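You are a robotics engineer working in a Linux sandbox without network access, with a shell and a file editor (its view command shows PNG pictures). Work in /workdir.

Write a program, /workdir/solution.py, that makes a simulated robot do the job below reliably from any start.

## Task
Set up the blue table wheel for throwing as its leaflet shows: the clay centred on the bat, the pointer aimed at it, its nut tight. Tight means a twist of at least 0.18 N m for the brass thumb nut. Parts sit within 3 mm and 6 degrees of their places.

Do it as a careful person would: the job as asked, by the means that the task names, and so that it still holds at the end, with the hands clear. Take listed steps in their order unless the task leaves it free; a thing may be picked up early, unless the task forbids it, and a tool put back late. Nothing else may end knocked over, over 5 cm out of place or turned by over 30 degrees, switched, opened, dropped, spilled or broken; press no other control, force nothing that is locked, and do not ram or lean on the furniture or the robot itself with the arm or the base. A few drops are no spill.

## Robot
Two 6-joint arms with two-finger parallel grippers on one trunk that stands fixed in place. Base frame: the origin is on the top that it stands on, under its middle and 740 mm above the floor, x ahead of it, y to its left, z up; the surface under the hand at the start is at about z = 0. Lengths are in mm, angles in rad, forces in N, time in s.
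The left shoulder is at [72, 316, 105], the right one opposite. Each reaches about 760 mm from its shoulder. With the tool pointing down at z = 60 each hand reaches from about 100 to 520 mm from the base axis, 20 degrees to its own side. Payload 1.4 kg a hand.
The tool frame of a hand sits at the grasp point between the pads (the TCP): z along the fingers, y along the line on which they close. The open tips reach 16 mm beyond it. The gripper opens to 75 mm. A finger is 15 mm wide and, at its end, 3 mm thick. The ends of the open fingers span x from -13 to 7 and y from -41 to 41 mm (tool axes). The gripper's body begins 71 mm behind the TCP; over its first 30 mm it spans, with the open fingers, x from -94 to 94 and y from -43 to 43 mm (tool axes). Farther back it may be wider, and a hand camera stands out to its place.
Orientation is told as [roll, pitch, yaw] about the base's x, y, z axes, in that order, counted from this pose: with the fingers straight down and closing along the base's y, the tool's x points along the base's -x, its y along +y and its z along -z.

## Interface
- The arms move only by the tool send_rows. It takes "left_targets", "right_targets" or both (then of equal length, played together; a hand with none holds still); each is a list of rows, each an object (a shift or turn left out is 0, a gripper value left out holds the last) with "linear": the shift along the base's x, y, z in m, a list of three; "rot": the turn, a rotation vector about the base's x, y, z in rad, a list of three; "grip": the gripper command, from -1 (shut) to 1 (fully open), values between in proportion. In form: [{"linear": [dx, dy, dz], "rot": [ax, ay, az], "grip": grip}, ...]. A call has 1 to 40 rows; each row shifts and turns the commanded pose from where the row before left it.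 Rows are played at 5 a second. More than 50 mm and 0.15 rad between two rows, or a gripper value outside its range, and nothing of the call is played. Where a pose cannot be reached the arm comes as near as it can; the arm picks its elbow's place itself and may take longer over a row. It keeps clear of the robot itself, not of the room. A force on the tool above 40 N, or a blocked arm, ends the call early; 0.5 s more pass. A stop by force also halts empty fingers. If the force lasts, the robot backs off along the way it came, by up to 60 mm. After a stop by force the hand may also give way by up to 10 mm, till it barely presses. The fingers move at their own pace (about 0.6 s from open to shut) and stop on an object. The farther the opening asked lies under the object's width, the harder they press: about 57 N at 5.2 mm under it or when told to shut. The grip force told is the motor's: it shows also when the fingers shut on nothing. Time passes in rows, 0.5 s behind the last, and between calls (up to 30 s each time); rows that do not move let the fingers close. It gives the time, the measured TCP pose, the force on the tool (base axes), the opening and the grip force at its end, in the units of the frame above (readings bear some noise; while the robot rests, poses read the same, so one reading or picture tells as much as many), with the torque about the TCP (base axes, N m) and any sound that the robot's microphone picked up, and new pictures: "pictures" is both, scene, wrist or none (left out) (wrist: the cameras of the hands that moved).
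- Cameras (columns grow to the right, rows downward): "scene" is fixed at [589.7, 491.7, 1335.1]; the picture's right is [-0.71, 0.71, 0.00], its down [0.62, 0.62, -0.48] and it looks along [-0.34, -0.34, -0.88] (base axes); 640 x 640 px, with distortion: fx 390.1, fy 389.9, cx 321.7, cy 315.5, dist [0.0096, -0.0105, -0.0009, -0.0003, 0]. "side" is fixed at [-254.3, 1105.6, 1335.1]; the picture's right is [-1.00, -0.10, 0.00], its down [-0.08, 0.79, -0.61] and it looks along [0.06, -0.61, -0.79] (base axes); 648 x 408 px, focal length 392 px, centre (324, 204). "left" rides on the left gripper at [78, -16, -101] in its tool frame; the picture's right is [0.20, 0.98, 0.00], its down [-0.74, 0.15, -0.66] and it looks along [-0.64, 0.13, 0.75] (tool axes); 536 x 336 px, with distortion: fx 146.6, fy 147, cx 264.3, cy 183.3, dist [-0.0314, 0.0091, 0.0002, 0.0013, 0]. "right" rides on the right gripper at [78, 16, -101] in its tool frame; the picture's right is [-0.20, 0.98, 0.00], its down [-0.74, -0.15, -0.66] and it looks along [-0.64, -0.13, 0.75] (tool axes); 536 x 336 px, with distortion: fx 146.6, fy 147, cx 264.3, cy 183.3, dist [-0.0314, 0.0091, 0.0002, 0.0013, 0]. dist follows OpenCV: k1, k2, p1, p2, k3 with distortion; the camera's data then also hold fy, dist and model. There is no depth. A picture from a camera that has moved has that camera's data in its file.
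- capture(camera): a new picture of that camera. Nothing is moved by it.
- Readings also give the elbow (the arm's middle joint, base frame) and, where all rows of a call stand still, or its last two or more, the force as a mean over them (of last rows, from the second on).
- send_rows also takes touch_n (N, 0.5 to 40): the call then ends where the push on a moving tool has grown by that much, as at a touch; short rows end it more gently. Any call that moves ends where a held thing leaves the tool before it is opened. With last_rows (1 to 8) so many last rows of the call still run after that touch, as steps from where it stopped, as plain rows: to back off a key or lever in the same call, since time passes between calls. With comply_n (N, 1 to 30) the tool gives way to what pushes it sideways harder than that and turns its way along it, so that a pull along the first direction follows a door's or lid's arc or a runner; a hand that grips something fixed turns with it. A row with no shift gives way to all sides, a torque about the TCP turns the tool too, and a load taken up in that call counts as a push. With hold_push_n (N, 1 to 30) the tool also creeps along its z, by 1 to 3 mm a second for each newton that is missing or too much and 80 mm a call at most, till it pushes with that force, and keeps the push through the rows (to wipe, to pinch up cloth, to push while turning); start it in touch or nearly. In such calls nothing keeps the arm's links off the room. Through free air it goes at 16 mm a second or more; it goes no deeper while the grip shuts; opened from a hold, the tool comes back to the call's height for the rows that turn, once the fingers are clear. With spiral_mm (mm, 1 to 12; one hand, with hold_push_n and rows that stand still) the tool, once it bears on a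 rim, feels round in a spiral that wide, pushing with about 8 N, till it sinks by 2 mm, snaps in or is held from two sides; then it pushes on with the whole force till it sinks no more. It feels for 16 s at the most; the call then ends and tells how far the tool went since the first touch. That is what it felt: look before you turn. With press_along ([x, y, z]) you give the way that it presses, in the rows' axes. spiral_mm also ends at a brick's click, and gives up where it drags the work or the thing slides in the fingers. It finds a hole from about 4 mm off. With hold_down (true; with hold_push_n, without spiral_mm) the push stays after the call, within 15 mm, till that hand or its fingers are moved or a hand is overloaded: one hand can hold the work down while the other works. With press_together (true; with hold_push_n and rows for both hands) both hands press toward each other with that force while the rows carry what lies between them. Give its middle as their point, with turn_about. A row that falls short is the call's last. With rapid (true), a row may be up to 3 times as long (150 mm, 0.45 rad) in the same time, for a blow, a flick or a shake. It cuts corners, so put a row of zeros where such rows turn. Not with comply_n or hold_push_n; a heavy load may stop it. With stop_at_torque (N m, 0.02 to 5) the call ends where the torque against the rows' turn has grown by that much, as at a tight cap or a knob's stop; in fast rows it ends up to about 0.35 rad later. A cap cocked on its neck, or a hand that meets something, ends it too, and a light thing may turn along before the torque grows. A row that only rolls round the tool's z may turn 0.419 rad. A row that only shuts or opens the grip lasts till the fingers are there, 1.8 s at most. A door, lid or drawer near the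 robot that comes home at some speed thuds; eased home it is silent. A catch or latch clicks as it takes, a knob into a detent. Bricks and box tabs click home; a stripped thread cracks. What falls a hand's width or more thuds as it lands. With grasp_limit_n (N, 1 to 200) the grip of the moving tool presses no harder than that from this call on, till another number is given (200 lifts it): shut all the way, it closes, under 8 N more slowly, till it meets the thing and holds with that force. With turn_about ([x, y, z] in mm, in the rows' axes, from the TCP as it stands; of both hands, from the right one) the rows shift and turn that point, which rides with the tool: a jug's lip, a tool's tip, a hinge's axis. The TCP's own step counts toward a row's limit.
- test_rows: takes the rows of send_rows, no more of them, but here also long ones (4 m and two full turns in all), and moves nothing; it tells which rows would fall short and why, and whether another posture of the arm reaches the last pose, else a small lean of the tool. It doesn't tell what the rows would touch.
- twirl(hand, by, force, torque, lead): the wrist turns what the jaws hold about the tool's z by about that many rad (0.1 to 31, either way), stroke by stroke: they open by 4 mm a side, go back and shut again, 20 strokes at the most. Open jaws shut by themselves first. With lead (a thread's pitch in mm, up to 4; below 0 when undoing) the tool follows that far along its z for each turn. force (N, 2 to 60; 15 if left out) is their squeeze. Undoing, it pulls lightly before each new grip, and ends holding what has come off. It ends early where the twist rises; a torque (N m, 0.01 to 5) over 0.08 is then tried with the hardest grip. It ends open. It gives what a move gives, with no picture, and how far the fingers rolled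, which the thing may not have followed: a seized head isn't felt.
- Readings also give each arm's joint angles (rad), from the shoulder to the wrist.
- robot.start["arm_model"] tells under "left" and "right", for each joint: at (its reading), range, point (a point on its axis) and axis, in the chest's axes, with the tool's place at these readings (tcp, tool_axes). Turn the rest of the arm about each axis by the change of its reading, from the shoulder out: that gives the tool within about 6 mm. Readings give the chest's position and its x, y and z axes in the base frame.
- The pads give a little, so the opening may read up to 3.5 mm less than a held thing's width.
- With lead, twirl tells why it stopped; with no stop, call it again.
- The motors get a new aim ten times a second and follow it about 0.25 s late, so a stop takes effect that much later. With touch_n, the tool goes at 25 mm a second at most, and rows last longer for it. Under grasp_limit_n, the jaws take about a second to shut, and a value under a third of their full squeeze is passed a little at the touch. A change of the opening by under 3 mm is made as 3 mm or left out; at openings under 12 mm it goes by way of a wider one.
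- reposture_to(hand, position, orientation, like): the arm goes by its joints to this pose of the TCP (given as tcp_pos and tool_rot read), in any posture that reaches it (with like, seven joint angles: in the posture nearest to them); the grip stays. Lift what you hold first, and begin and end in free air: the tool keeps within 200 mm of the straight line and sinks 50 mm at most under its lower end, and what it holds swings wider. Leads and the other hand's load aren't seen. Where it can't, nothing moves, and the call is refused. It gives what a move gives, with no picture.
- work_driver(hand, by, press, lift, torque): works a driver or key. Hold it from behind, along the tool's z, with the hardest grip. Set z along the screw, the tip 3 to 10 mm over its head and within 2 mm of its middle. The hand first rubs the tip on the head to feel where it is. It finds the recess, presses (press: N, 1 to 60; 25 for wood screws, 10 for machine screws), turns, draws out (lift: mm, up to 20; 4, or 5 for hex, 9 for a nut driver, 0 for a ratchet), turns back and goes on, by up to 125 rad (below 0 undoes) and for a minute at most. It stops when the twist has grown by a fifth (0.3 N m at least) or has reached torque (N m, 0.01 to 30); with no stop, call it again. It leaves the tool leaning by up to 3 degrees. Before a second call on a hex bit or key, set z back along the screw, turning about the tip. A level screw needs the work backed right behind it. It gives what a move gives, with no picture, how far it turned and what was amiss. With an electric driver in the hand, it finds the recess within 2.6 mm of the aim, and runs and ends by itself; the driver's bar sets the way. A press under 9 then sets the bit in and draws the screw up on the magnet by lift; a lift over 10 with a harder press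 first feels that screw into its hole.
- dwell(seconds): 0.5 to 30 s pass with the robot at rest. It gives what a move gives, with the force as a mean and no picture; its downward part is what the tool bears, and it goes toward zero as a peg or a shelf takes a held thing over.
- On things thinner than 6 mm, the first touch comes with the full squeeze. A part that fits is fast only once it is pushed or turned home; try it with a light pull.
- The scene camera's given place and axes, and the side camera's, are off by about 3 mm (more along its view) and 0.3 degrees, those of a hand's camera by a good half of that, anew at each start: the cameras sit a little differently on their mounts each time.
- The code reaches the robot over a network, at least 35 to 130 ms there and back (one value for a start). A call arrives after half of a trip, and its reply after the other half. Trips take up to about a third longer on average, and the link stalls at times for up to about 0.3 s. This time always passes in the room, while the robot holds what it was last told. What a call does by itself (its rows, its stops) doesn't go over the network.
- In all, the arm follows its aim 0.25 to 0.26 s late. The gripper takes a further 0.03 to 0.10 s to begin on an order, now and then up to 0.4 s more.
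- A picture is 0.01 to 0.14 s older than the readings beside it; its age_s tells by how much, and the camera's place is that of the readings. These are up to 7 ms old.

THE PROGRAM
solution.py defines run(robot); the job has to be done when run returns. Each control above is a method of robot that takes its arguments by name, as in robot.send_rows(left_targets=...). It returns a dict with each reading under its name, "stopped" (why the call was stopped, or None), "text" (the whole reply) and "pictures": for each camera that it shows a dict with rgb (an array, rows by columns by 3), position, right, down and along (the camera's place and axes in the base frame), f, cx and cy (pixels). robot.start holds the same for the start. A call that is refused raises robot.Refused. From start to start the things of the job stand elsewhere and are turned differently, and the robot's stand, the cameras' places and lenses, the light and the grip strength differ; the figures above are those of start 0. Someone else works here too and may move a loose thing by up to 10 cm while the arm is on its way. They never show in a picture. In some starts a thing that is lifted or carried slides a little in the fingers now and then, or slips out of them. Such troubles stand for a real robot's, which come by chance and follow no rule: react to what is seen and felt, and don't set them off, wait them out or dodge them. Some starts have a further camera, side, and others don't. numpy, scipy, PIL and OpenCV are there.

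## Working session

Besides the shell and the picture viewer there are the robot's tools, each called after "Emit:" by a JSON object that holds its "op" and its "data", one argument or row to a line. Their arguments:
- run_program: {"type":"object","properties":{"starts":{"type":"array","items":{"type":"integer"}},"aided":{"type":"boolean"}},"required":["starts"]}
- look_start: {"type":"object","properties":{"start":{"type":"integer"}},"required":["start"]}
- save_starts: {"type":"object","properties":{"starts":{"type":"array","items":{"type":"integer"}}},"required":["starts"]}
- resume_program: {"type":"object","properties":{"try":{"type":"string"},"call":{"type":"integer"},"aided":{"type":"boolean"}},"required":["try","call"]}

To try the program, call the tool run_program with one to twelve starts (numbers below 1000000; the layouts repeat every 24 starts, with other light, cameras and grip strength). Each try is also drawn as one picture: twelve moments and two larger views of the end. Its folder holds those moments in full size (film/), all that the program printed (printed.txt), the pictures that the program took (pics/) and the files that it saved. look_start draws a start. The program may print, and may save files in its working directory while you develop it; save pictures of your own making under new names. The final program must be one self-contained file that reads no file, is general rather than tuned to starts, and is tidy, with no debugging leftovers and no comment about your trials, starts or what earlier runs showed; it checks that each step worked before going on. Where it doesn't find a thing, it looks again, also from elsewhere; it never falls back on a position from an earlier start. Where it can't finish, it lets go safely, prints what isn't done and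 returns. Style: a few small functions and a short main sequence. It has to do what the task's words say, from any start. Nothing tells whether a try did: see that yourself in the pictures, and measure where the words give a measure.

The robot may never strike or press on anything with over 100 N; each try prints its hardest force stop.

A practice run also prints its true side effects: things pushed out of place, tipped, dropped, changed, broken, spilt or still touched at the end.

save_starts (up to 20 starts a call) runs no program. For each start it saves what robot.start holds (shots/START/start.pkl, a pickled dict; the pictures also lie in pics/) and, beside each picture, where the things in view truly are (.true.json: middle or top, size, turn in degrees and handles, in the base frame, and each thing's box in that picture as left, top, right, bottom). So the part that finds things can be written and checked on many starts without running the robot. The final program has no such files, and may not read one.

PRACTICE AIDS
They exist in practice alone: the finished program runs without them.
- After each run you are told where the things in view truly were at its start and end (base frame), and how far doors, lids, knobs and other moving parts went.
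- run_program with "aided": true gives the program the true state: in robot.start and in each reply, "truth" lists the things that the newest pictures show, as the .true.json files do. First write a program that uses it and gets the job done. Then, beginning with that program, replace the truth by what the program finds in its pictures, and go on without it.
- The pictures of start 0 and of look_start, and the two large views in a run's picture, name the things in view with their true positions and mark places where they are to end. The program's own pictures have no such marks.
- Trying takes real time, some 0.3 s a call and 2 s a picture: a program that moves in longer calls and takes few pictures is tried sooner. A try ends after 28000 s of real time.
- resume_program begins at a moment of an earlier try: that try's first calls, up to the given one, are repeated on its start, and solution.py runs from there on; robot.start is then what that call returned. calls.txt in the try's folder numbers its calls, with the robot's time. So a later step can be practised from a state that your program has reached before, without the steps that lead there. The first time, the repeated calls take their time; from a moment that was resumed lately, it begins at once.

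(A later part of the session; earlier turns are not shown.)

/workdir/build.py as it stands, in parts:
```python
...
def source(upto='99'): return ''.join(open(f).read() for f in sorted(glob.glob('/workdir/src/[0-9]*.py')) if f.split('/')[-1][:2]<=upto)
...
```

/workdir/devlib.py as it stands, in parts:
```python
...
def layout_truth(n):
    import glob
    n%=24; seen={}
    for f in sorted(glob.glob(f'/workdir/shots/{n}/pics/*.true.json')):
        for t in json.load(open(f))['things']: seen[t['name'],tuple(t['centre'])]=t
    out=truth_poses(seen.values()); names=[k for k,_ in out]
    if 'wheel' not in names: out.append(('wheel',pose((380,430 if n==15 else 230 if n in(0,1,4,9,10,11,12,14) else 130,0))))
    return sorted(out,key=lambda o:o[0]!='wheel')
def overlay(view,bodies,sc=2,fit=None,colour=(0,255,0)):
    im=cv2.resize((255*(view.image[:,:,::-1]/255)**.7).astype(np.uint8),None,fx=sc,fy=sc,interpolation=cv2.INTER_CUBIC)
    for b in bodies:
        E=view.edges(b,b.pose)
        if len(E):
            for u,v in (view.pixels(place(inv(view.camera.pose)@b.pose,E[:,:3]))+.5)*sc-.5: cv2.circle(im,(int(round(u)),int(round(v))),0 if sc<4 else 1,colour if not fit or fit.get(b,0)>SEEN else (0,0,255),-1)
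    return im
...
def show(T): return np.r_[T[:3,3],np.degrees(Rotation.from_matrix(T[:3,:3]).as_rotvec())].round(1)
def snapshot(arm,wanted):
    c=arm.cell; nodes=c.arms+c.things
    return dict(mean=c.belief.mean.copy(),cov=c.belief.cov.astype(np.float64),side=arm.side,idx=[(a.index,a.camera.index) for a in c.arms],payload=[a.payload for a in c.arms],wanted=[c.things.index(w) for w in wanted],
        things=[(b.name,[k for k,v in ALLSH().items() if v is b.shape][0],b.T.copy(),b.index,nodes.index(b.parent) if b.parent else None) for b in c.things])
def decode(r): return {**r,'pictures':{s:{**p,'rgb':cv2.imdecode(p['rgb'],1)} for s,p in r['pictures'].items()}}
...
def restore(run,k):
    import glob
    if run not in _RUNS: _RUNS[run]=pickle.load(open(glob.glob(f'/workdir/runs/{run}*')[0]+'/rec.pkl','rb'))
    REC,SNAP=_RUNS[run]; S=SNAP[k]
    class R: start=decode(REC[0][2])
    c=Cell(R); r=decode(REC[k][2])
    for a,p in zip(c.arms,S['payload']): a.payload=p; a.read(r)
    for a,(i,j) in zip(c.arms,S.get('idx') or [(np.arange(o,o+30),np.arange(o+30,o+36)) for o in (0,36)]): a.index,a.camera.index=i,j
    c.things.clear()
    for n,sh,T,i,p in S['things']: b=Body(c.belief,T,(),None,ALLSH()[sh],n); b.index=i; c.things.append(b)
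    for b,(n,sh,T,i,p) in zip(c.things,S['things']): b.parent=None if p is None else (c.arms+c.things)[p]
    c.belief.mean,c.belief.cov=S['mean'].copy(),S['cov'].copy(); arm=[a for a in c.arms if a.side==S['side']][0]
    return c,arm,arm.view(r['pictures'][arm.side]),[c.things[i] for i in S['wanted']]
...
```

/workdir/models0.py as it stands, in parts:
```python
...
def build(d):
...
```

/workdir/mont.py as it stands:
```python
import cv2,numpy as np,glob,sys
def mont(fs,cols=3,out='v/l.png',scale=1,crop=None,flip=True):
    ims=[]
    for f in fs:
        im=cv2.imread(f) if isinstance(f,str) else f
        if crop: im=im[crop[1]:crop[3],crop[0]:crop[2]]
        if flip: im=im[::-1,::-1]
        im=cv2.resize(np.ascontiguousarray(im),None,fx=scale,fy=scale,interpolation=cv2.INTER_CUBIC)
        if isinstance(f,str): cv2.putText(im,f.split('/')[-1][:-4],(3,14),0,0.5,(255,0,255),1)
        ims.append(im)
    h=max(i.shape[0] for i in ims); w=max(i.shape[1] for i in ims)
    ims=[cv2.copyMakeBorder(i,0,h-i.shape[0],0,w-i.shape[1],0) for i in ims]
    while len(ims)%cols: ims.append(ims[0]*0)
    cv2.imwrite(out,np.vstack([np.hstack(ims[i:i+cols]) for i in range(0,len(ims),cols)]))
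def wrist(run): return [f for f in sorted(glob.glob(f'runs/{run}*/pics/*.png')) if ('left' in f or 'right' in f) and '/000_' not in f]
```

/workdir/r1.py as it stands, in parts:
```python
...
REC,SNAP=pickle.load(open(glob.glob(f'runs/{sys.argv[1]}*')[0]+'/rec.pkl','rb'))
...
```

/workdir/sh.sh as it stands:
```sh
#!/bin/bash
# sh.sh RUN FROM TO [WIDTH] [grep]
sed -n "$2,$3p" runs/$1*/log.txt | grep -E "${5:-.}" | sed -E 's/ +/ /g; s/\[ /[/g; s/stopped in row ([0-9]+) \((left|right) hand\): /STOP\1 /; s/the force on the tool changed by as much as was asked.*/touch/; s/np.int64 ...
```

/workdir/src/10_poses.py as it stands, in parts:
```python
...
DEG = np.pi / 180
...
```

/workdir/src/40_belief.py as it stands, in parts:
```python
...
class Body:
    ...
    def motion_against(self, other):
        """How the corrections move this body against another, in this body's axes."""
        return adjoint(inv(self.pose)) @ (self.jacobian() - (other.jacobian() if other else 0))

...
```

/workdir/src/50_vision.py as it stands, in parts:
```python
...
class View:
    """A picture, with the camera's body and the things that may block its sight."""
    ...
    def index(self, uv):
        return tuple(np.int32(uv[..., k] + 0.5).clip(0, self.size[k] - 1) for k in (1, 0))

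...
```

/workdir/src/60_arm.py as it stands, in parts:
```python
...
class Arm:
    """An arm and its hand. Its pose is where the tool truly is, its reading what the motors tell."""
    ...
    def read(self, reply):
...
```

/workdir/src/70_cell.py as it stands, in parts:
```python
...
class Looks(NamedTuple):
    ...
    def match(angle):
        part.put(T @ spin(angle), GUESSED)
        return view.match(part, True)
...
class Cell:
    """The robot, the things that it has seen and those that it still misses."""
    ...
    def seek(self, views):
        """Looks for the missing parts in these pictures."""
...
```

View /workdir/v/l.png

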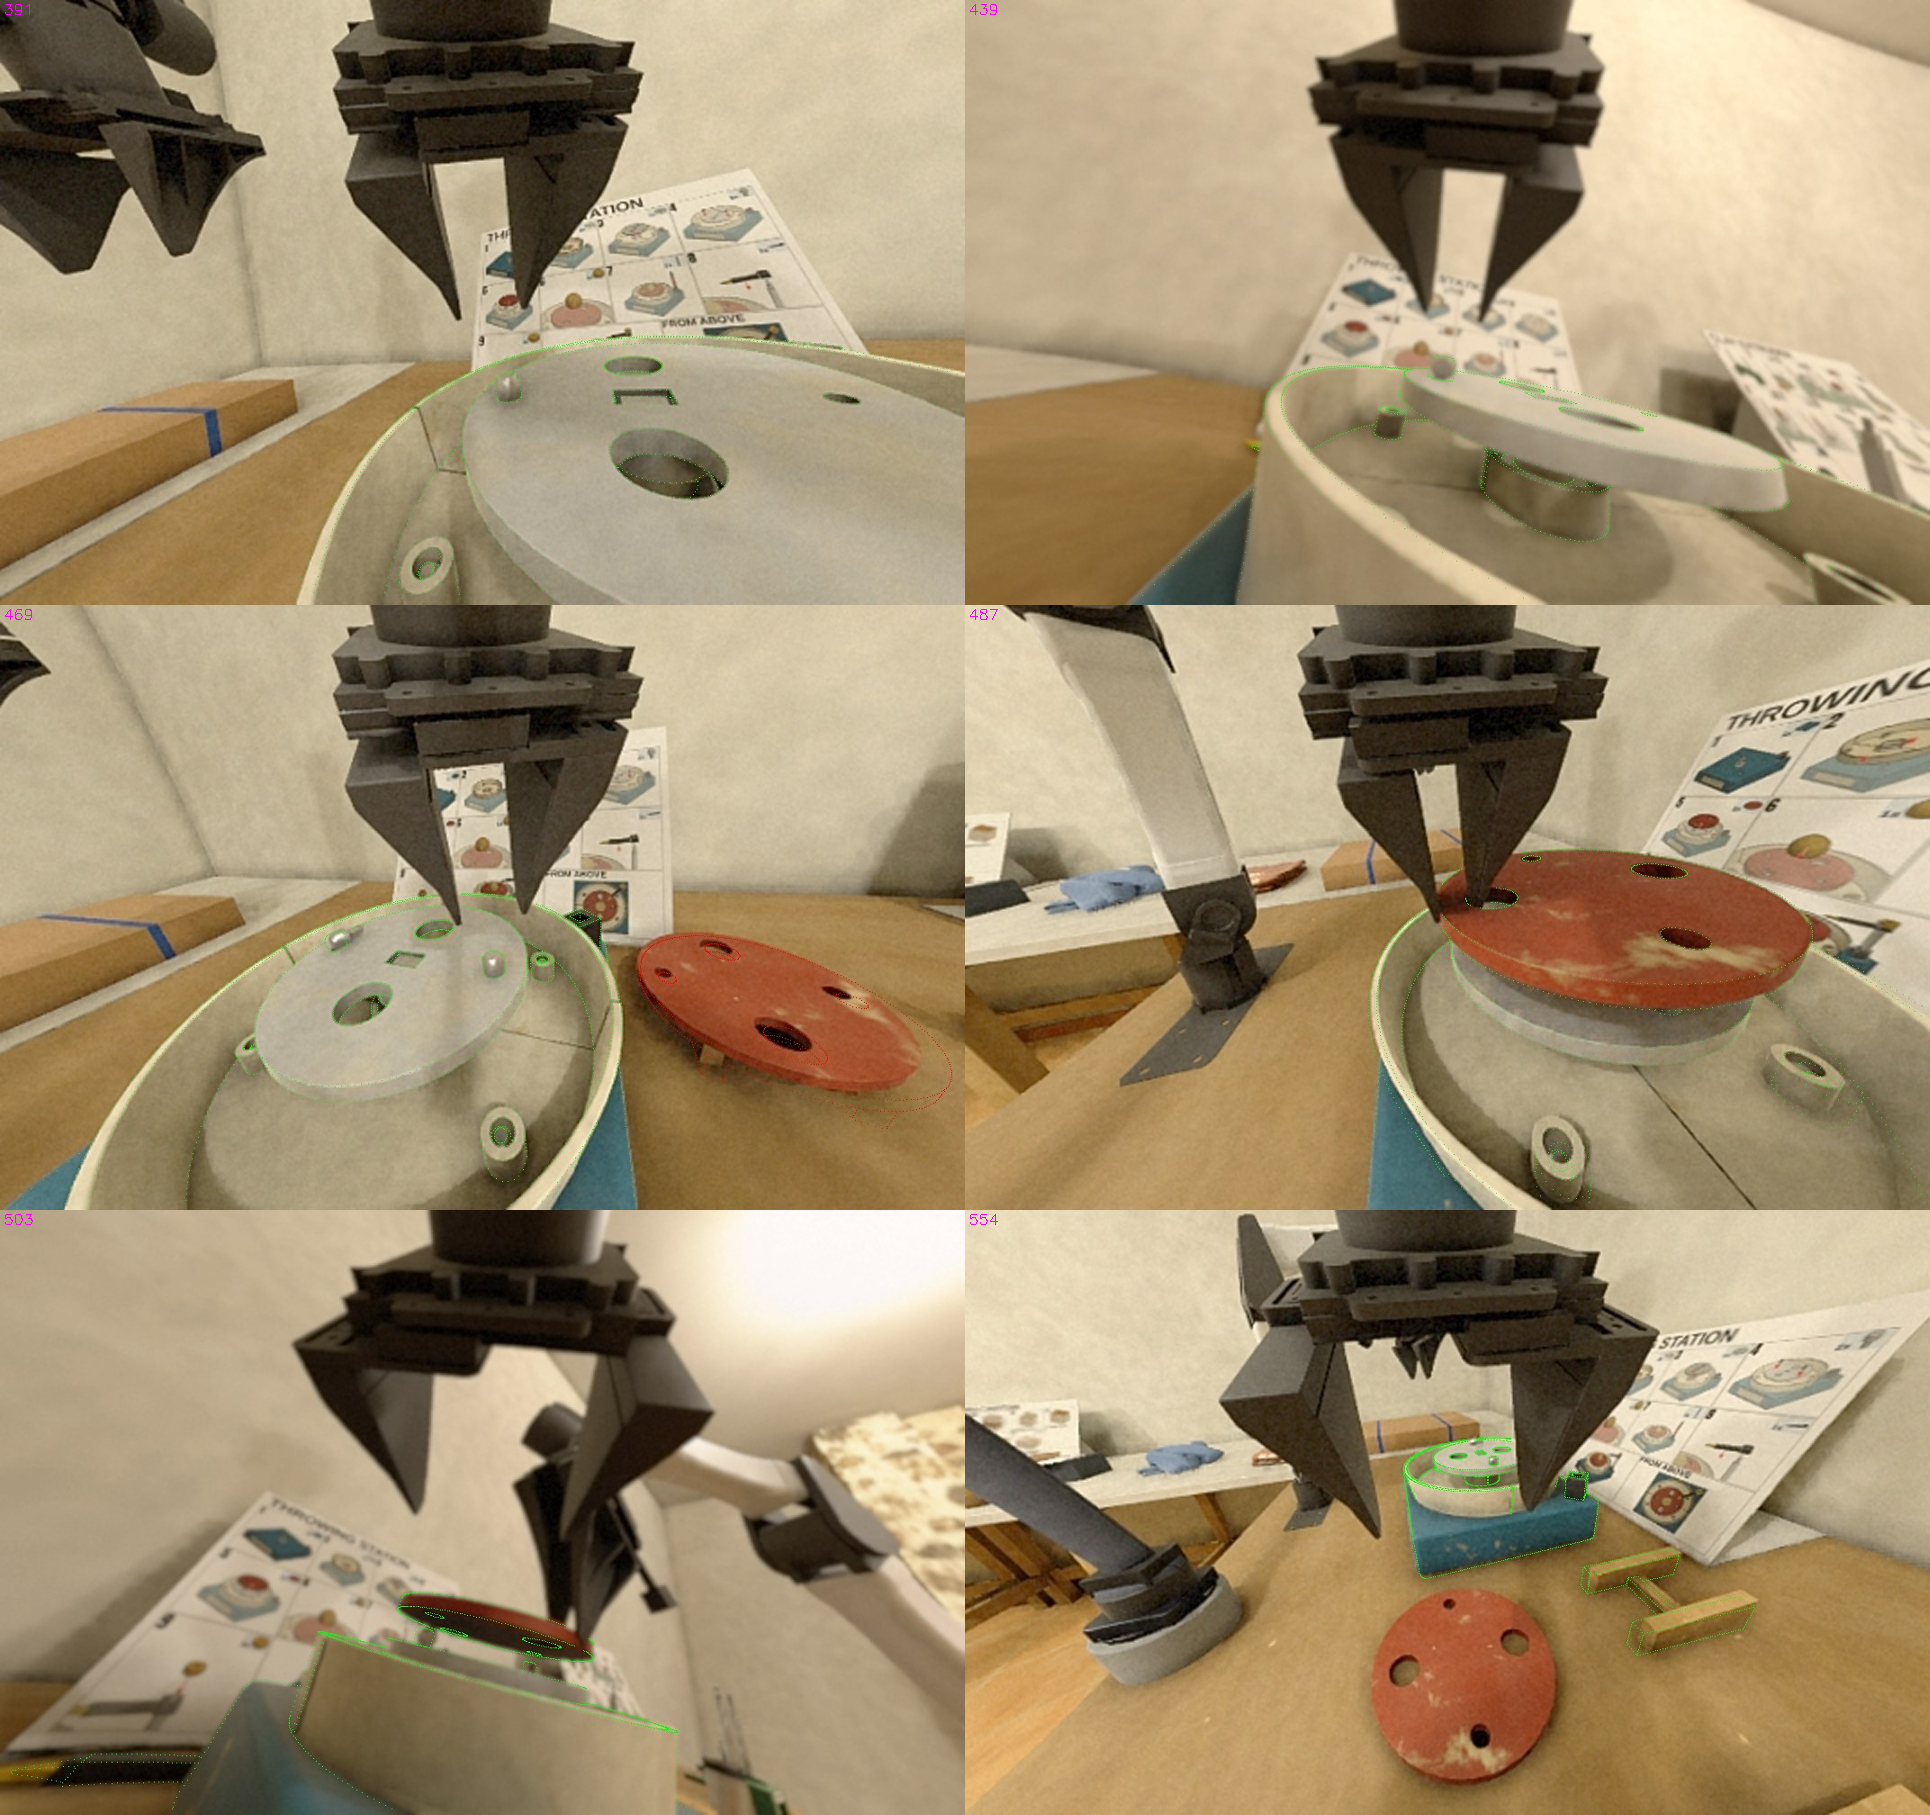

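```bash
cd /workdir; sed -n '125,$p' src/70_cell.py; ./sh.sh 075_start2420 1 57 170 | grep -vE "route|^[0-9]+ [lr] n|look"
```

```text
def dropped(points, middle, moves, tilt, relief):
    """Gives each motion of a part about its middle the height and lean at which the part rests on the relief."""
    chance, points = np.random.default_rng(0), np.float32(points[::len(points) // 120 + 1])
    moves[:, 2] = np.inf
    for lean in tilt * np.array([0, 1, 1, 1, 0.7, 0.7, 0.5, 0.5, 0.3, 0.3, 0.2]):
        trial = moves + chance.normal(size=moves.shape) * [0, 0, 0, lean, lean, 0]
        turned = points @ np.float32(Rotation.from_rotvec(-trial[:, 3:]).as_matrix())
        i, j = [np.int32((turned[..., k] + trial[:, k:k + 1] + middle[k] - plane(0)[0, 0, k]) / GRID + 0.5)
                .clip(0, relief.shape[k] - 1) for k in (0, 1)]
        trial[:, 2] = (relief[i, j] - turned[..., 2]).max(1)
        moves = np.where(trial[:, 2:3] < moves[:, 2:3], trial, moves)
    return moves


class Cell:
    """The robot, the things that it has seen and those that it still misses."""

    def __init__(self, robot):
        self.robot, self.belief = robot, Belief()
        self.things = [Body(self.belief, np.eye(4), shape=TRUNK)]
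        self.arms = [Arm(self, side) for side in ('left', 'right')]
        self.missing = [Body(self.belief, None, np.ones(6), shape=SHAPES[name], name=name)
                        for name in ('wheel', 'head', 'pan', 'pan', 'bat', 'rack', 'pointer', 'ball', 'nut')]

    def named(self, name):
        return [thing for thing in self.things if thing.name == name]

    def solids(self, without=()):
        posed = [(thing.pose, solid) for thing in self.things if thing not in without for solid in thing.shape.solids]
        return [(inv(T), place(T, solid.middle), solid) for T, solid in posed]

    def seek(self, views):
        """Looks for the missing parts in these pictures."""
        for part in list(self.missing):
            if part.name != 'wheel' and not self.named('wheel'):
                break
            best = 0, None, []
            for T, score in guesses(views, part.name):
                part.put(T, GUESSED)
                worth = {view: sharpness(view, place(T, part.shape.points)).mean() for view in views}
                good = sorted([view for view in views if worth[view] > 0.1 * max(worth.values())], key=worth.get)[::-1]
                fit = np.mean([view.match(part, True).fit for view in good[:2]] or 0)
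                log('      cand', part.name, show(T), round(score, 2), round(fit, 2), len(good))
                if fit > (0.2 if part.name == 'ball' else 0.45):
                    best = max(best, (fit + score, T, good), key=lambda b: b[0])
            if best[0]:
                first, *rest = best[2]
                match = match_turned(first, part, best[1])
                part.loosen([50, 50, 0, 0, 0, 0.3], part.pose)
                first.observe(part, match=match)
                for view in rest:
                    view.observe(part, True)
                self.enter(part)

    def enter(self, part):
        """Adds a part that was found, and what goes with it."""
        self.missing.remove(part)
        self.things.append(part)
        if part.name == 'wheel':
            self.things.append(Body(self.belief, np.eye(4), parent=part, shape=BENCH))
        if part.name == 'bat' and part.pose[2, 3] > 20:
            self.things.append(Body(self.belief, part.pose, [2, 2, 0.5, 0.005, 0.005, 0.05], shape=REST, name='rest'))
        if part.name == 'rack':
            part.shape = SHAPES['bare rack']
            self.things += [Body(self.belief, pose(at), [0.5, 0.5, 0.2, 0.01, 0.01, 0.03], part, SHAPES[name], name)
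                            for name, at in IN_RACK]

    def ground(self, points):
        """The height of the parts that lie at each of these points of the top."""
        height, parts = np.zeros(len(points)), [thing for thing in self.things if thing.name]
        for rise in 2.0 ** np.arange(7, -2, -1):
            height += rise * ~unhidden(1e5 * Z, points + np.outer(height + rise, Z), parts)
        return height

    def bears(self, part, T, within):
        """Whether the part could lie at T: on the top or on another part, and inside nothing."""
        points, fixed = place(T, part.shape.points), [thing for thing in self.things if not thing.name]
        return (points[:, 0].max() < FAR_EDGE and least_gap(points, self.solids()) > -within
                and least_gap(points, self.solids(fixed)) < within)

    def levelled(self, part, T, lie):
        """The pose near T at which the part lies level so."""
        middle, (x, y, _) = place(T, part.shape.middle), (T @ inv(lie))[:3, 0]
        T = pose(middle * [1, 1, 0], np.arctan2(y, x) * Z) @ pose(-place(lie, part.shape.middle) * [1, 1, 0]) @ lie
        points = place(T, part.shape.points)
        return lifted(T, np.percentile(self.ground(points * [1, 1, 0]), 85))

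    def hunt(self, part, lies, views, point, reach):
        """The likeliest poses for a part that lies about a point in one of several ways, level or not."""
        chance, size, found = np.random.default_rng(0), part.shape.radius, []
        tilt, relief = 0.3 if size > 50 else 0.03, self.ground(plane(0).reshape(-1, 3)).reshape(plane(0).shape[:2])
        for lie, heading in itertools.product(lies, turns(12)):
            middle = pose(place(lie, part.shape.middle))
            T, A = pose(point, heading * Z) @ inv(middle) @ lie, adjoint(inv(lie) @ middle @ spin(-heading))
            moves = chance.normal(size=(min(150 * reach, 9000), 6)) * [reach, reach, 0, 0, 0, 0.2]
            moves = dropped(place(T, part.shape.points) - point, point, moves, tilt, relief) @ A.T
            doubt = A * np.square([2 * reach, 2 * reach, 150, tilt, tilt, 0.3]) @ A.T
            score, move = search([(view, view.edges(part, T, alone=True)) for view in views], T, moves, doubt,
                                 [r for r in BLURS[:-1] if r < max(4, size / 5)])
            found.append((score, T @ step(move), lie))
        kept = []
        for _, T, lie in sorted(found, key=lambda f: -f[0]):
            marks = np.r_[place(T, part.shape.middle), 20 * T[:3, 2], 20 * T[:3, 0] * (size > 50)]
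            if all(norm(marks - other) > 4 for other in kept) and self.bears(part, T, 12):
                kept.append(marks)
                yield T, lie


 cand wheel [377. 107. 0. 0. 0. 0.] 0.77 0.77 6
 cand wheel [380. 128. 0. 0. 0. 10.] 0.74 0.78 7
 cand wheel [398. 107. 0. 0. 0. 10.] 0.71 0.76 6
 cand wheel [377. 107. 0. 0. 0. 20.] 0.71 0.77 7
 cand head [305. -103. 0. 0. 0. 10.] 0.88 0.93 4
 cand head [305. -103. 0. 0. 0. 30.] 0.84 0.93 4
 cand head [305. -103. 0. 0. 0. 170.] 0.83 0.94 4
 cand head [305. -103. 0. 0. 0. 50.] 0.8 0.93 4
 cand pan [347. 437. 0. 0. 0. 0.] 0.75 0.67 3
 cand pan [350. 281. 0. 0. 0. 0.] 0.73 0.74 4
 cand pan [344. 446. 0. 0. 0. -30.] 0.69 0.62 3
 cand pan [347. 284. 0. 0. 0. -30.] 0.64 0.57 4
 cand pan [338. 428. 0. 0. 0. 0.] 0.77 0.7 3
 cand pan [338. 437. 0. 0. 0. -30.] 0.64 0.64 3
 cand pan [365. 422. 0. 0. 0. 0.] 0.62 0.63 3
 cand pan [395. 542. 0. 0. 0. 150.] 0.61 0.24 3
 cand bat [497. -109. 28. 0. 0. 0.] 0.71 0.78 5
 cand bat [497. -112. 28. 0. 0. 170.] 0.69 0.78 5
 cand bat [497. -112. 28. 0. 0. 90.] 0.66 0.64 5
 cand bat [497. -112. 28. 0. 0. 70.] 0.64 0.62 5
 cand rack [410. -274. 0. 0. 0. 0.] 0.44 0.87 3
 cand rack [410. -274. 0. 0. 0. 180.] 0.44 0.67 3
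 cand rack [389. -274. 0. 0. 0. 0.] 0.42 0.88 3
 cand rack [389. -274. 0. 0. 0. 180.] 0.42 0.71 3
 cand pointer [551. 230. 0. 0. 0. 90.] 0.56 0.81 3
 cand pointer [548. 290. 0. -0. -0. -90.] 0.5 0.54 3
 cand pointer [539. 242. 0. 0. 0. 70.] 0.46 0.74 3
 cand pointer [551. 209. 0. 0. 0. 90.] 0.45 0.81 3
 cand ball [257. -262. 0. 0. 0. 0.] 0.78 0.63 2
 cand nut [533. -271. 0. 0. 0. 0.] 0.43 0.78 3
 cand nut [554. 314. 0. 0. 0. 0.] 0.35 0.42 4
STEP first pan half
```

```bash
cd /workdir; python - <<'E'
from mont import *
mont([f'runs/075_start2420/ov/{k:03d}.jpg' for k in (20,30,47,64)],2,'v/l.png',0.9)
E
for d in runs/075*; do echo $d $(grep -E "^   look" $d/log.txt | head -130 | grep -o '![0-9]*' | tr -d '!' | awk '{n++; if($1>=7)m++} END{print n, m}'); done; cat build.py; ls st*.py fin*.py; head -30 st3.py
```

```text
runs/075_start2402 6 1
runs/075_start2412 12
runs/075_start2413 7
runs/075_start2414 16
runs/075_start2415 18 3
runs/075_start2416 9 2
runs/075_start2417 7
runs/075_start2418 20 1
runs/075_start2419 8
runs/075_start2420 8 2
runs/075_start2421 4
runs/075_start2422 4
import glob,sys,re
def source(upto='99'): return ''.join(open(f).read() for f in sorted(glob.glob('/workdir/src/[0-9]*.py')) if f.split('/')[-1][:2]<=upto)
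if __name__=='__main__':
    s=source().rstrip()+'\n'
    if not sys.argv[1:]:
        s=s.replace("except Failed as trouble:\n            log('NOTE', trouble)\n","except Failed:\n")
        s=re.sub(r'(?m)^ *log\(.*\n','',s)
    for f in sys.argv[1:]: s+='\n\n'+open(f).read()
    open('/workdir/solution.py','w').write(s); compile(s,'solution.py','exec'); print(len(s.splitlines()),'lines')
fin.py
fin2.py
fin3.py
fin4.py
final_v1.py
final_v2.py
final_v3.py
st1.py
st2.py
st3.py
# jumps of the thorough match for held parts: gain in support, truth error with and without
import build,sys,glob; exec(build.source('90')); exec(open('devlib.py').read())
def log(*a): pass
for g in sys.argv[1:]:
  for d in sorted(glob.glob(f'runs/{g}*')):
    run=d[5:]; start=int(d.split('start')[1]); _RUNS.clear(); _RUNS[run]=pickle.load(open(d+'/rec.pkl','rb')); REC,SNAP=_RUNS[run]
    for k,S in SNAP.items():
        if not any(S['things'][i][4] in(0,1) for i in S['wanted']) or (start==77 and 180<k<1000): continue
        c,arm,view,w=restore(run,k); p=[b for b in w if b.held][0]; W=c.named('wheel')[0]; tr=REC[k][2].get('truth')
        for b in w[:w.index(p)]: view.observe(b,True)
        m,C=c.belief.mean.copy(),c.belief.cov.copy()
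        a=view.match(p,False); view.observe(p,match=a); e0=truth_error(p,W,tr,start); T0=p.pose; c.belief.mean,c.belief.cov=m,C
        b=view.match(p,True); view.observe(p,match=b); e1=truth_error(p,W,tr,start)
        if b.fit!=a.fit: print(start,k,p.name,'own' if p.parent is arm else 'watch',f'fit {a.fit:.2f} {b.fit:.2f} sup {a.support:.0f} {b.support:.0f}',e0,e1,flush=True)
```

View /workdir/v/l.png

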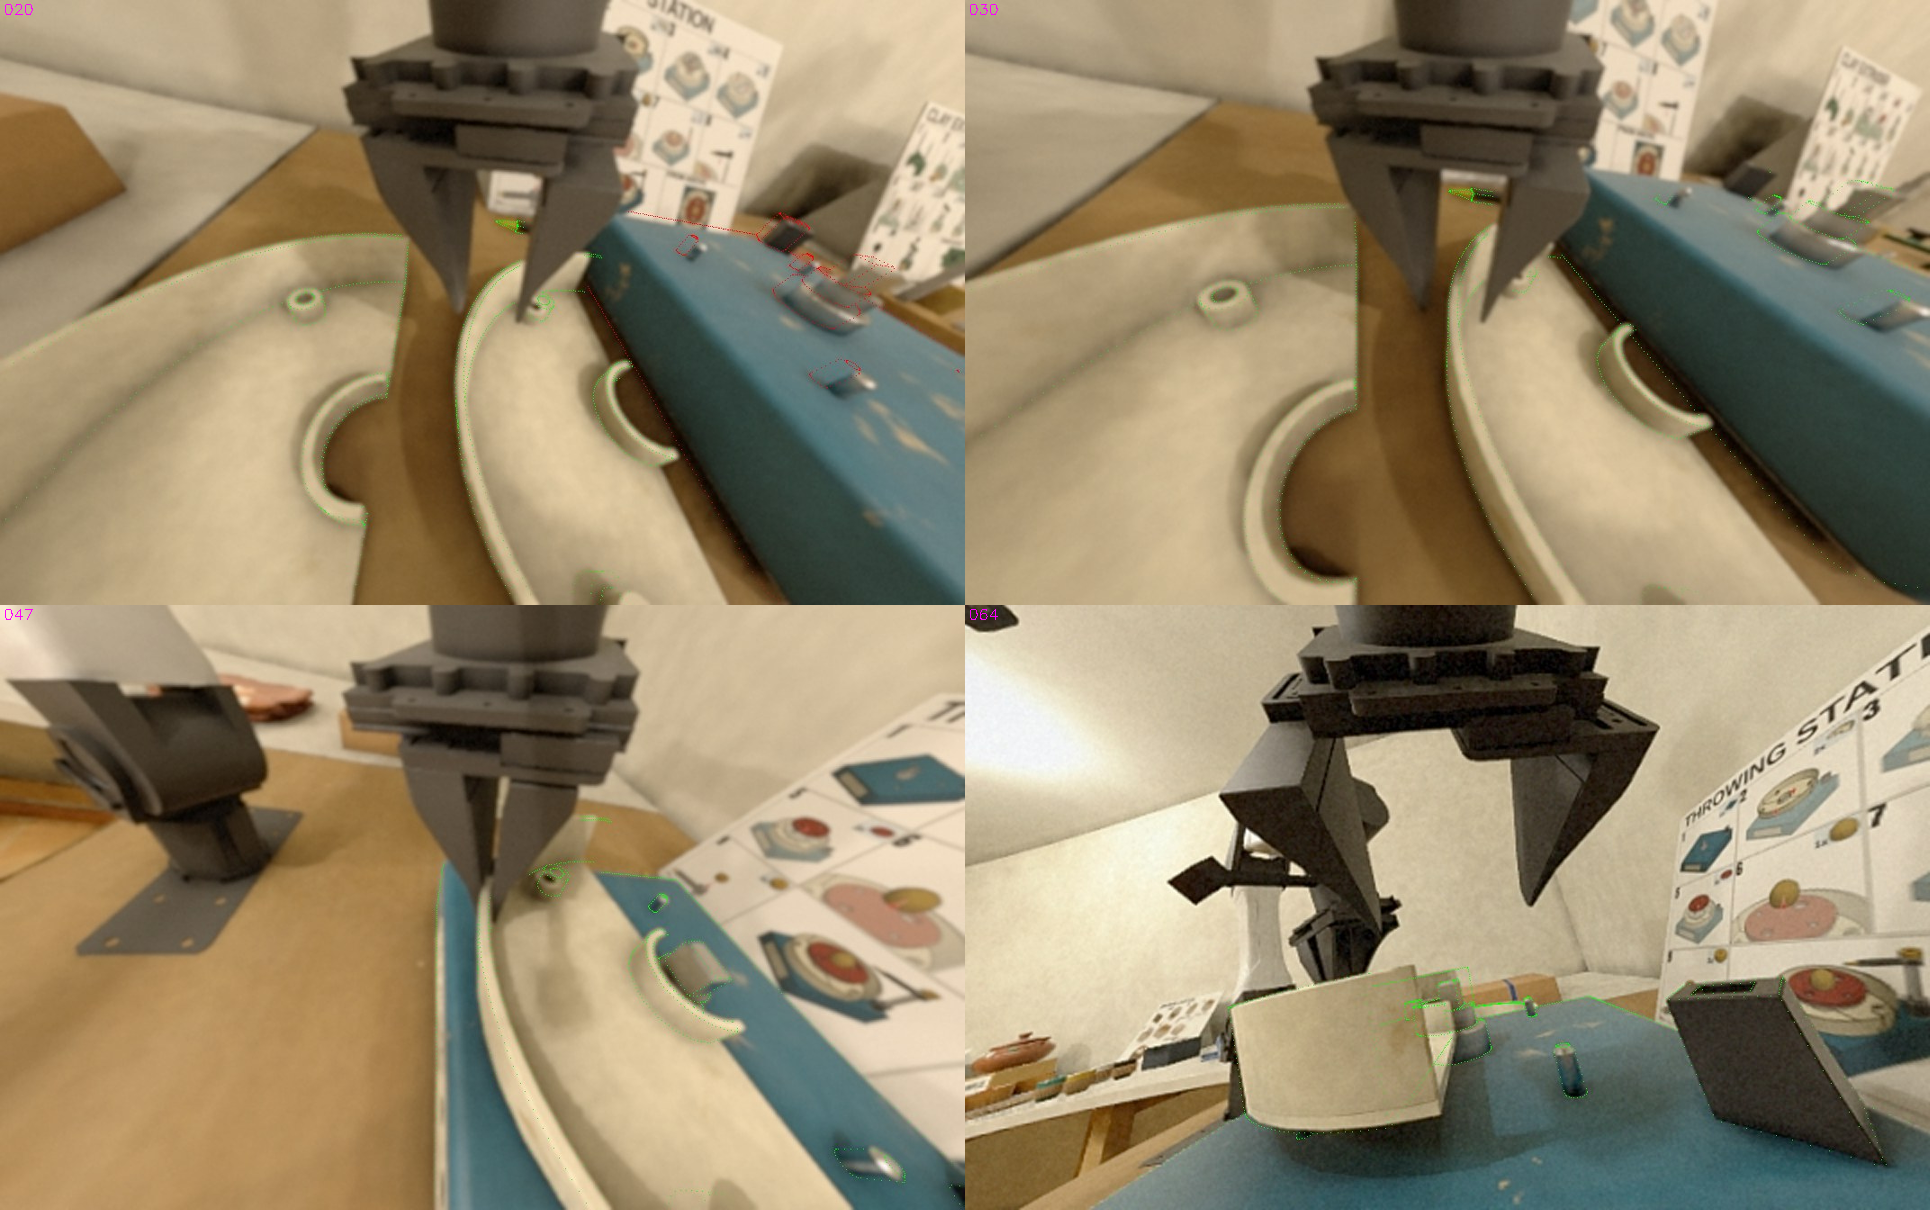

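```bash
cd /workdir; sed -n '1,124p' src/70_cell.py | grep -n -A22 -E "^def (match_turned|sharpness|focus)|^GUESSED" | grep -vE "^[0-9]+-\s*$" | cut -c1-170 | head -75
cat > sv.py <<'E'
# replays the survey of a run
import build,sys,glob; exec(build.source('90')); exec(open('devlib.py').read())
def log(*a): pass
def load(run):
    d=glob.glob(f'runs/{run}*')[0]; return pickle.load(open(d+'/rec.pkl','rb')),int(d.split('start')[1])
def surveyed(REC,SNAP,seek=True):
    class R: start=decode(REC[0][2])
    c=Cell(R); views=[]; k=0
    while len(views)<7:
        k+=1; r=decode(REC[k][2])
        for a in c.arms: a.read(r)
        if k in SNAP:
            a=c.arms[SNAP[k]['side']=='right']; a.view=functools.partial(Arm.view,a,r['pictures'][a.side]); views.append(a.snapshot()); del a.view
    if seek: c.seek(views)
    return c,views,k
if __name__=='__main__':
    (REC,SNAP),n=load(sys.argv[1]); c,views,k=surveyed(REC,SNAP,False)
    _o=View.observe
    def observe(self,body,thorough=False,match=None):
        m=match or self.match(body,thorough); A=body.motion_against(self.camera); C=A@body.belief.cov@A.T
        g=m.pull+m.information@m.move; mah=np.sqrt(max(0,g@np.linalg.pinv(m.information+m.information@C@m.information,1e-12)@g))
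        f=_o(self,body,thorough,m); print(views.index(self),body.name,f'{f:.2f} {m.support:.0f} !{mah:.0f}',show(body.pose),'L',(c.belief.mean[c.arms[0].index[:6]]/DEG).round(1),'R',(c.belief.mean[c.arms[1].index[:6]]/DEG).round(1)); return f
    View.observe=observe; c.seek(views)
    for nme,T in layout_truth(n): print(nme,show(T))
    from mont import mont
    mont([overlay(v,[b for b in c.things if b.name],2) for v in views[:4]],2,'v/l.png',0.9)
    S=SNAP[max(SNAP)]; print('end',(S['mean'][S['idx'][0][0][:6]]/DEG).round(1),(S['mean'][S['idx'][1][0][:6]]/DEG).round(1))
E
python sv.py 075_start2420
```

```text
16:GUESSED = np.array([6, 6, 0.2, 0.002, 0.002, 0.12])
17-TONES = np.array([(1 / 3, 1 / 3, 1 / 3), (1, -1.22, 0.22), (0.133, 1.133, -0.867)])
20-class Looks(NamedTuple):
21-    """How a part shows on the top. Colours are brightness, redness and yellowness against the top's."""
22-    colour: tuple
23-    spread: tuple
24-    level: float          # the height of its outline over its origin
25-    headings: np.ndarray  # those that look different
26-    feet: tuple = (0,)    # the heights at which it may lie
28-    def likeness(self, colours, leeway=1.0):
29-        return np.exp(-np.square(np.square((colours - self.colour) / self.spread / leeway)).sum(2))
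32-LOOKS = {
33-    'wheel': Looks((-0.2, -0.62, -0.76), (1, 0.35, 0.4), DECK, np.arange(-40, 41, 10) * DEG),
34-    'pan': Looks((0.5, -0.115, -0.16), (0.9, 0.06, 0.18), 20, turns(24)),
35-    'head': Looks((0.6, -0.13, -0.22), (0.6, 0.06, 0.15), 20, turns(18) / 2),
36-    'bat': Looks((-0.3, 0.6, -0.16), (1, 0.3, 0.3), 9, turns(18) / 2, (28, 0)),
37-    'rack': Looks((0.3, 0, 0.16), (0.45, 0.06, 0.1), 30, turns(36)),
38-    'pointer': Looks((-1.3, -0.05, -0.85), (0.9, 0.3, 0.45), 7, turns(36)),
--
65:def sharpness(view, points):
66-    """How well the picture shows these points of the top; 0 where something known hides the top."""
67-    eye = view.camera.pose[:3, 3]
68-    rays = points.reshape(-1, 3) - eye
69-    weight = (-rays[:, 2] * 500 ** 2 / norm(rays, axis=1) ** 3) ** 2
70-    weight *= (rays[:, 2] < 0) & (weight > 0.03)
71-    weight[weight > 0] *= view.in_sight(None, eye + (rays * (0.5 - eye[2]) / rays[:, 2:])[weight > 0])
72-    return np.minimum(weight, 2).reshape(points.shape[:-1])
75-def tones(view, points):
76-    uv = np.float32(view.pixels(place(inv(view.camera.pose), points)))
77-    return np.log(cv2.remap(view.image, uv, None, cv2.INTER_LINEAR) + 8) @ TONES.T
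80-def top_colour(view):
81-    """The commonest brown on the top, with this camera's colour cast."""
82-    points = plane(0)[::4, ::4]
83-    seen, colour = tones(view, points)[sharpness(view, points) > 0], np.array([4.55, 0.16, 2.45])
84-    for width in (0.25, 0.1, 0.06, 0.04, 0.04):
85-        alike = (np.abs(seen - colour) < [1, width, 2 * width]).all(1) & (seen[:, 2] - 0.4 * seen[:, 0] > 0.38)
86-        colour = np.median(seen[alike], 0) if alike.any() else colour
87-    return colour
--
90:def focus(view, part):
91-    """From now on only those edges count fully in the picture that can be the part's."""
92-    view.blank_known()
93-    if not part.shape.large:
94-        likeness = LOOKS[part.name].likeness(np.log(cv2.blur(view.image, (3, 3)) + 8) @ TONES.T - top_colour(view), 1.3)
95-        view.tinted = cv2.dilate(np.float32(2 * likeness).clip(0.35, 1), np.ones((9, 9)))
98-def guesses(views, name):
99-    """The few poses at which a part's outline covers its colour best, each with its score."""
100-    looks, maps = LOOKS[name], []
101-    for foot in looks.feet:
102-        points, likeness, total = plane(foot + looks.level), 0, 0.05
103-        for view in views:
104-            weight = cv2.resize(sharpness(view, points[1::3, 1::3]), points.shape[1::-1])
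105-            likeness += weight * looks.likeness(tones(view, points) - top_colour(view))
106-            total += weight
107-        maps.append([cv2.filter2D(np.float32(likeness / total), -1, stencil(name, a), borderType=cv2.BORDER_CONSTANT)
108-                     for a in looks.headings])
109-    scores = np.array(maps)
110-    least = max(0.15, 0.75 * scores.max())
111-    for _ in range(4):
112-        f, k, i, j = np.unravel_index(scores.argmax(), scores.shape)
--
118:def match_turned(view, part, T):
119-    """A round rim fits at any heading, so a large part is matched at several, and is left at the best."""
120-    def match(angle):
121-        part.put(T @ spin(angle), GUESSED)
122-        return view.match(part, True)
123-    return match(max((0, 0.25, -0.25, 0.5, -0.5) if part.shape.large else (0,), key=lambda angle: match(angle).fit))
3 wheel 0.76 268 !2 [369.6 139.9  -0.   -0.   -0.    4.1] L [-0.   0.3  0.2  2.4 -0.8  0.8] R [0. 0. 0. 0. 0. 0.]
2 wheel 0.79 281 !5 [384.6 129.9  -0.   -0.   -0.1  -0.6] L [-0.   0.4  0.2  1.1 -1.6 -3.6] R [0. 0. 0. 0. 0. 0.]
4 wheel 0.83 180 !1 [382.5 128.8  -0.   -0.1  -0.1  -1. ] L [ 0.1  0.4  0.1  1.  -1.8 -3.7] R [-0.1 -0.2 -0.1 -1.1 -0.3  1.8]
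1 wheel 0.78 168 !3 [382.  128.7  -0.   -0.1  -0.1  -0.7] L [ 0.2  0.1  0.5  0.9 -1.8 -3.4] R [-0.1 -0.2 -0.1 -1.  -0.3  1.5]
6 wheel 0.80 220 !2 [382.8 128.4  -0.   -0.   -0.1  -0.6] L [ 0.1  0.1  0.5  0.9 -1.7 -3.4] R [-0.1 -0.5 -0.2 -1.  -0.   1.4]
5 wheel 0.75 127 !2 [382.7 128.7  -0.   -0.   -0.1  -0.5] L [ 0.   0.1  0.5  0.9 -1.7 -3.4] R [-0.2 -0.5 -0.2 -1.  -0.1  1.3]
4 head 0.93 233 !1 [ 306.8 -101.9   -0.    -0.    -0.    11.8] L [ 0.   0.1  0.5  0.9 -1.7 -3.4] R [-0.2 -0.5 -0.2 -0.9 -0.1  1.3]
5 head 0.93 172 !1 [ 306.6 -102.    -0.     0.    -0.    11.7] L [ 0.   0.1  0.5  0.9 -1.7 -3.4] R [-0.2 -0.5 -0.3 -0.9 -0.1  1.3]
3 head 0.76 119 !7 [ 303.4 -103.9    0.1    0.1    0.    11.5] L [-0.3 -0.   0.7  0.7 -1.7 -3. ] R [ 0.2 -0.7 -0.4 -0.7 -0.1  2.1]
6 head 0.97 95 !7 [ 307.8 -104.9    0.1    0.    -0.    12.2] L [-0.7 -0.   0.8  0.5 -1.6 -2.8] R [-0.4 -0.4 -0.  -1.1 -0.4  1.2]
2 pan 0.75 269 !3 [344.7 276.5  -0.    0.1  -0.   -1.3] L [-0.7 -0.   0.8  0.4 -1.6 -2.8] R [-0.4 -0.4 -0.  -1.1 -0.4  1.2]
0 pan 0.75 183 !4 [344.4 276.9  -0.    0.   -0.1  -1.1] L [-0.9 -0.1  0.7  0.9 -1.8 -2.8] R [-0.4 -0.4 -0.  -1.1 -0.5  1.2]
1 pan 0.79 138 !3 [344.5 276.6  -0.1   0.1  -0.1  -1.1] L [-0.9 -0.3  0.8  0.9 -1.8 -2.8] R [-0.4 -0.4 -0.  -1.1 -0.5  1.2]
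3 pan 0.60 73 !15 [340.4 272.9  -0.4  -0.1   0.   -0.2] L [-1.5 -0.   0.8 -0.1 -1.3 -0.5] R [-0.1 -0.5  0.  -0.9 -0.6  1.2]
0 pan 0.75 323 !1 [332.3 425.4  -0.    0.    0.   -1.1] L [-1.6 -0.   0.8 -0.1 -1.3 -0.6] R [-0.1 -0.5  0.  -0.9 -0.6  1.2]
2 pan 0.65 269 !2 [332.5 425.5   0.    0.    0.   -0.9] L [-1.6 -0.1  0.8 -0.1 -1.3 -0.6] R [-0.1 -0.5  0.  -0.9 -0.5  1.2]
1 pan 0.67 163 !5 [333.  426.   -0.1   0.1   0.   -0.9] L [-1.5 -0.   0.7 -0.2 -1.3 -0.5] R [-0.1 -0.5  0.  -0.9 -0.6  1.2]
6 bat 0.77 143 !2 [ 501.4 -109.8   28.     0.     0.     0.1] L [-1.6 -0.   0.7 -0.2 -1.3 -0.5] R [-0.1 -0.5  0.  -0.9 -0.6  1.2]
4 bat 0.80 123 !3 [ 501.5 -109.4   27.9    0.1   -0.     0.1] L [-1.5 -0.   0.8 -0.2 -1.3 -0.4] R [ 0.  -0.2  0.1 -1.2 -0.4  1.4]
3 bat 0.65 65 !11 [ 502.6 -110.6   27.6    0.1    0.     0.5] L [-1.4 -0.5  0.6 -0.2 -1.3  0.5] R [ 0.1 -0.5  0.  -0.7 -0.5  1.7]
5 bat 0.75 75 !1 [ 502.6 -110.3   27.6    0.1    0.     0.6] L [-1.5 -0.5  0.6 -0.2 -1.2  0.6] R [ 0.1 -0.5 -0.  -0.7 -0.6  1.6]
2 bat 0.73 121 !10 [ 505.8 -109.2   27.3    0.    -0.     0.9] L [-1.6 -0.3  1.  -0.9 -1.3  0.9] R [ 0.3 -0.5  0.1 -0.5 -0.4  1.3]
6 rack 0.93 196 !2 [ 418.  -273.3   -0.     0.1   -0.     2.5] L [-1.6 -0.3  1.  -0.9 -1.3  0.9] R [ 0.3 -0.6  0.1 -0.5 -0.4  1.3]
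4 rack 0.81 179 !5 [ 420.7 -273.4   -0.3    0.    -0.     2.7] L [-1.6 -0.4  1.  -0.8 -1.3  0.9] R [ 0.4 -0.3  0.2 -0.9 -0.   1.4]
5 rack 0.84 62 !2 [ 421.  -273.2   -0.3    0.1   -0.     2.8] L [-1.6 -0.4  1.  -0.8 -1.3  0.9] R [ 0.4 -0.   0.  -0.9 -0.1  1.4]
1 pointer 0.80 69 !1 [546.1 231.   -0.    0.   -0.   82.7] L [-1.6 -0.4  1.  -0.8 -1.3  0.9] R [ 0.4 -0.   0.  -0.9 -0.1  1.4]
2 pointer 0.81 30 !2 [546.  230.9  -0.   -0.    0.   82.7] L [-1.6 -0.5  1.1 -0.8 -1.3  1. ] R [ 0.4 -0.   0.  -1.  -0.1  1.4]
0 pointer 0.79 67 !2 [546.2 230.5  -0.    0.   -0.   82.8] L [-1.6 -0.5  1.1 -0.8 -1.3  0.9] R [ 0.4 -0.   0.  -0.9 -0.1  1.4]
5 ball 0.70 32 !1 [ 258.4 -260.     0.    -0.     0.    -1.8] L [-1.6 -0.5  1.1 -0.8 -1.3  0.9] R [ 0.4 -0.   0.  -0.9 -0.1  1.4]
3 ball 0.58 14 !5 [ 258.8 -259.6   -0.2   -0.    -0.    -3.1] L [-1.6 -0.6  1.1 -0.8 -1.2  0.6] R [ 0.4 -0.1  0.  -0.8 -0.2  1.2]
6 nut 0.76 9 !1 [ 528.7 -272.4   -0.     0.    -0.    -0.6] L [-1.6 -0.6  1.1 -0.8 -1.2  0.6] R [ 0.4 -0.1  0.  -0.8 -0.2  1.2]
4 nut 0.81 18 !2 [ 527.7 -273.8    0.     0.    -0.     0.8] L [-1.5 -0.6  1.1 -0.8 -1.2  0.6] R [ 0.3 -0.2 -0.  -0.8 -0.2  1.3]
3 nut 0.43 6 !1 [ 527.8 -273.7    0.     0.    -0.     0.3] L [-1.5 -0.6  1.1 -0.8 -1.2  0.6] R [ 0.3 -0.2 -0.  -0.8 -0.2  1.3]
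wheel [380. 130.   0.   0.   0.   0.]
pan [342.9 278.5   0.    0.    0.   -1. ]
pan [338.9 431.5   0.    0.    0.   -2. ]
head [307. -99.   0.   0.   0.  12.]
bat [ 498. -102.   28.    0.    0.    0.]
ball [ 248. -247.    0.    0.    0.  -76.]
pin [ 360. -263.   30.    0.    0.  -88.]
pin [ 405. -262.   30.    0.    0.  -88.]
post [ 455. -260.    4.    0.    0.  -88.]
pointer [544. 237.   0.   0.   0.  81.]
nut [ 517. -264.    0.    0.    0.  -66.]
rack [ 410. -262.    0.    0.    0.    2.]
end [-2.7 -0.1  0.1  2.3 -1.2  3.5] [ 0.8  0.1  1.8 -2.2  0.   1.4]
```

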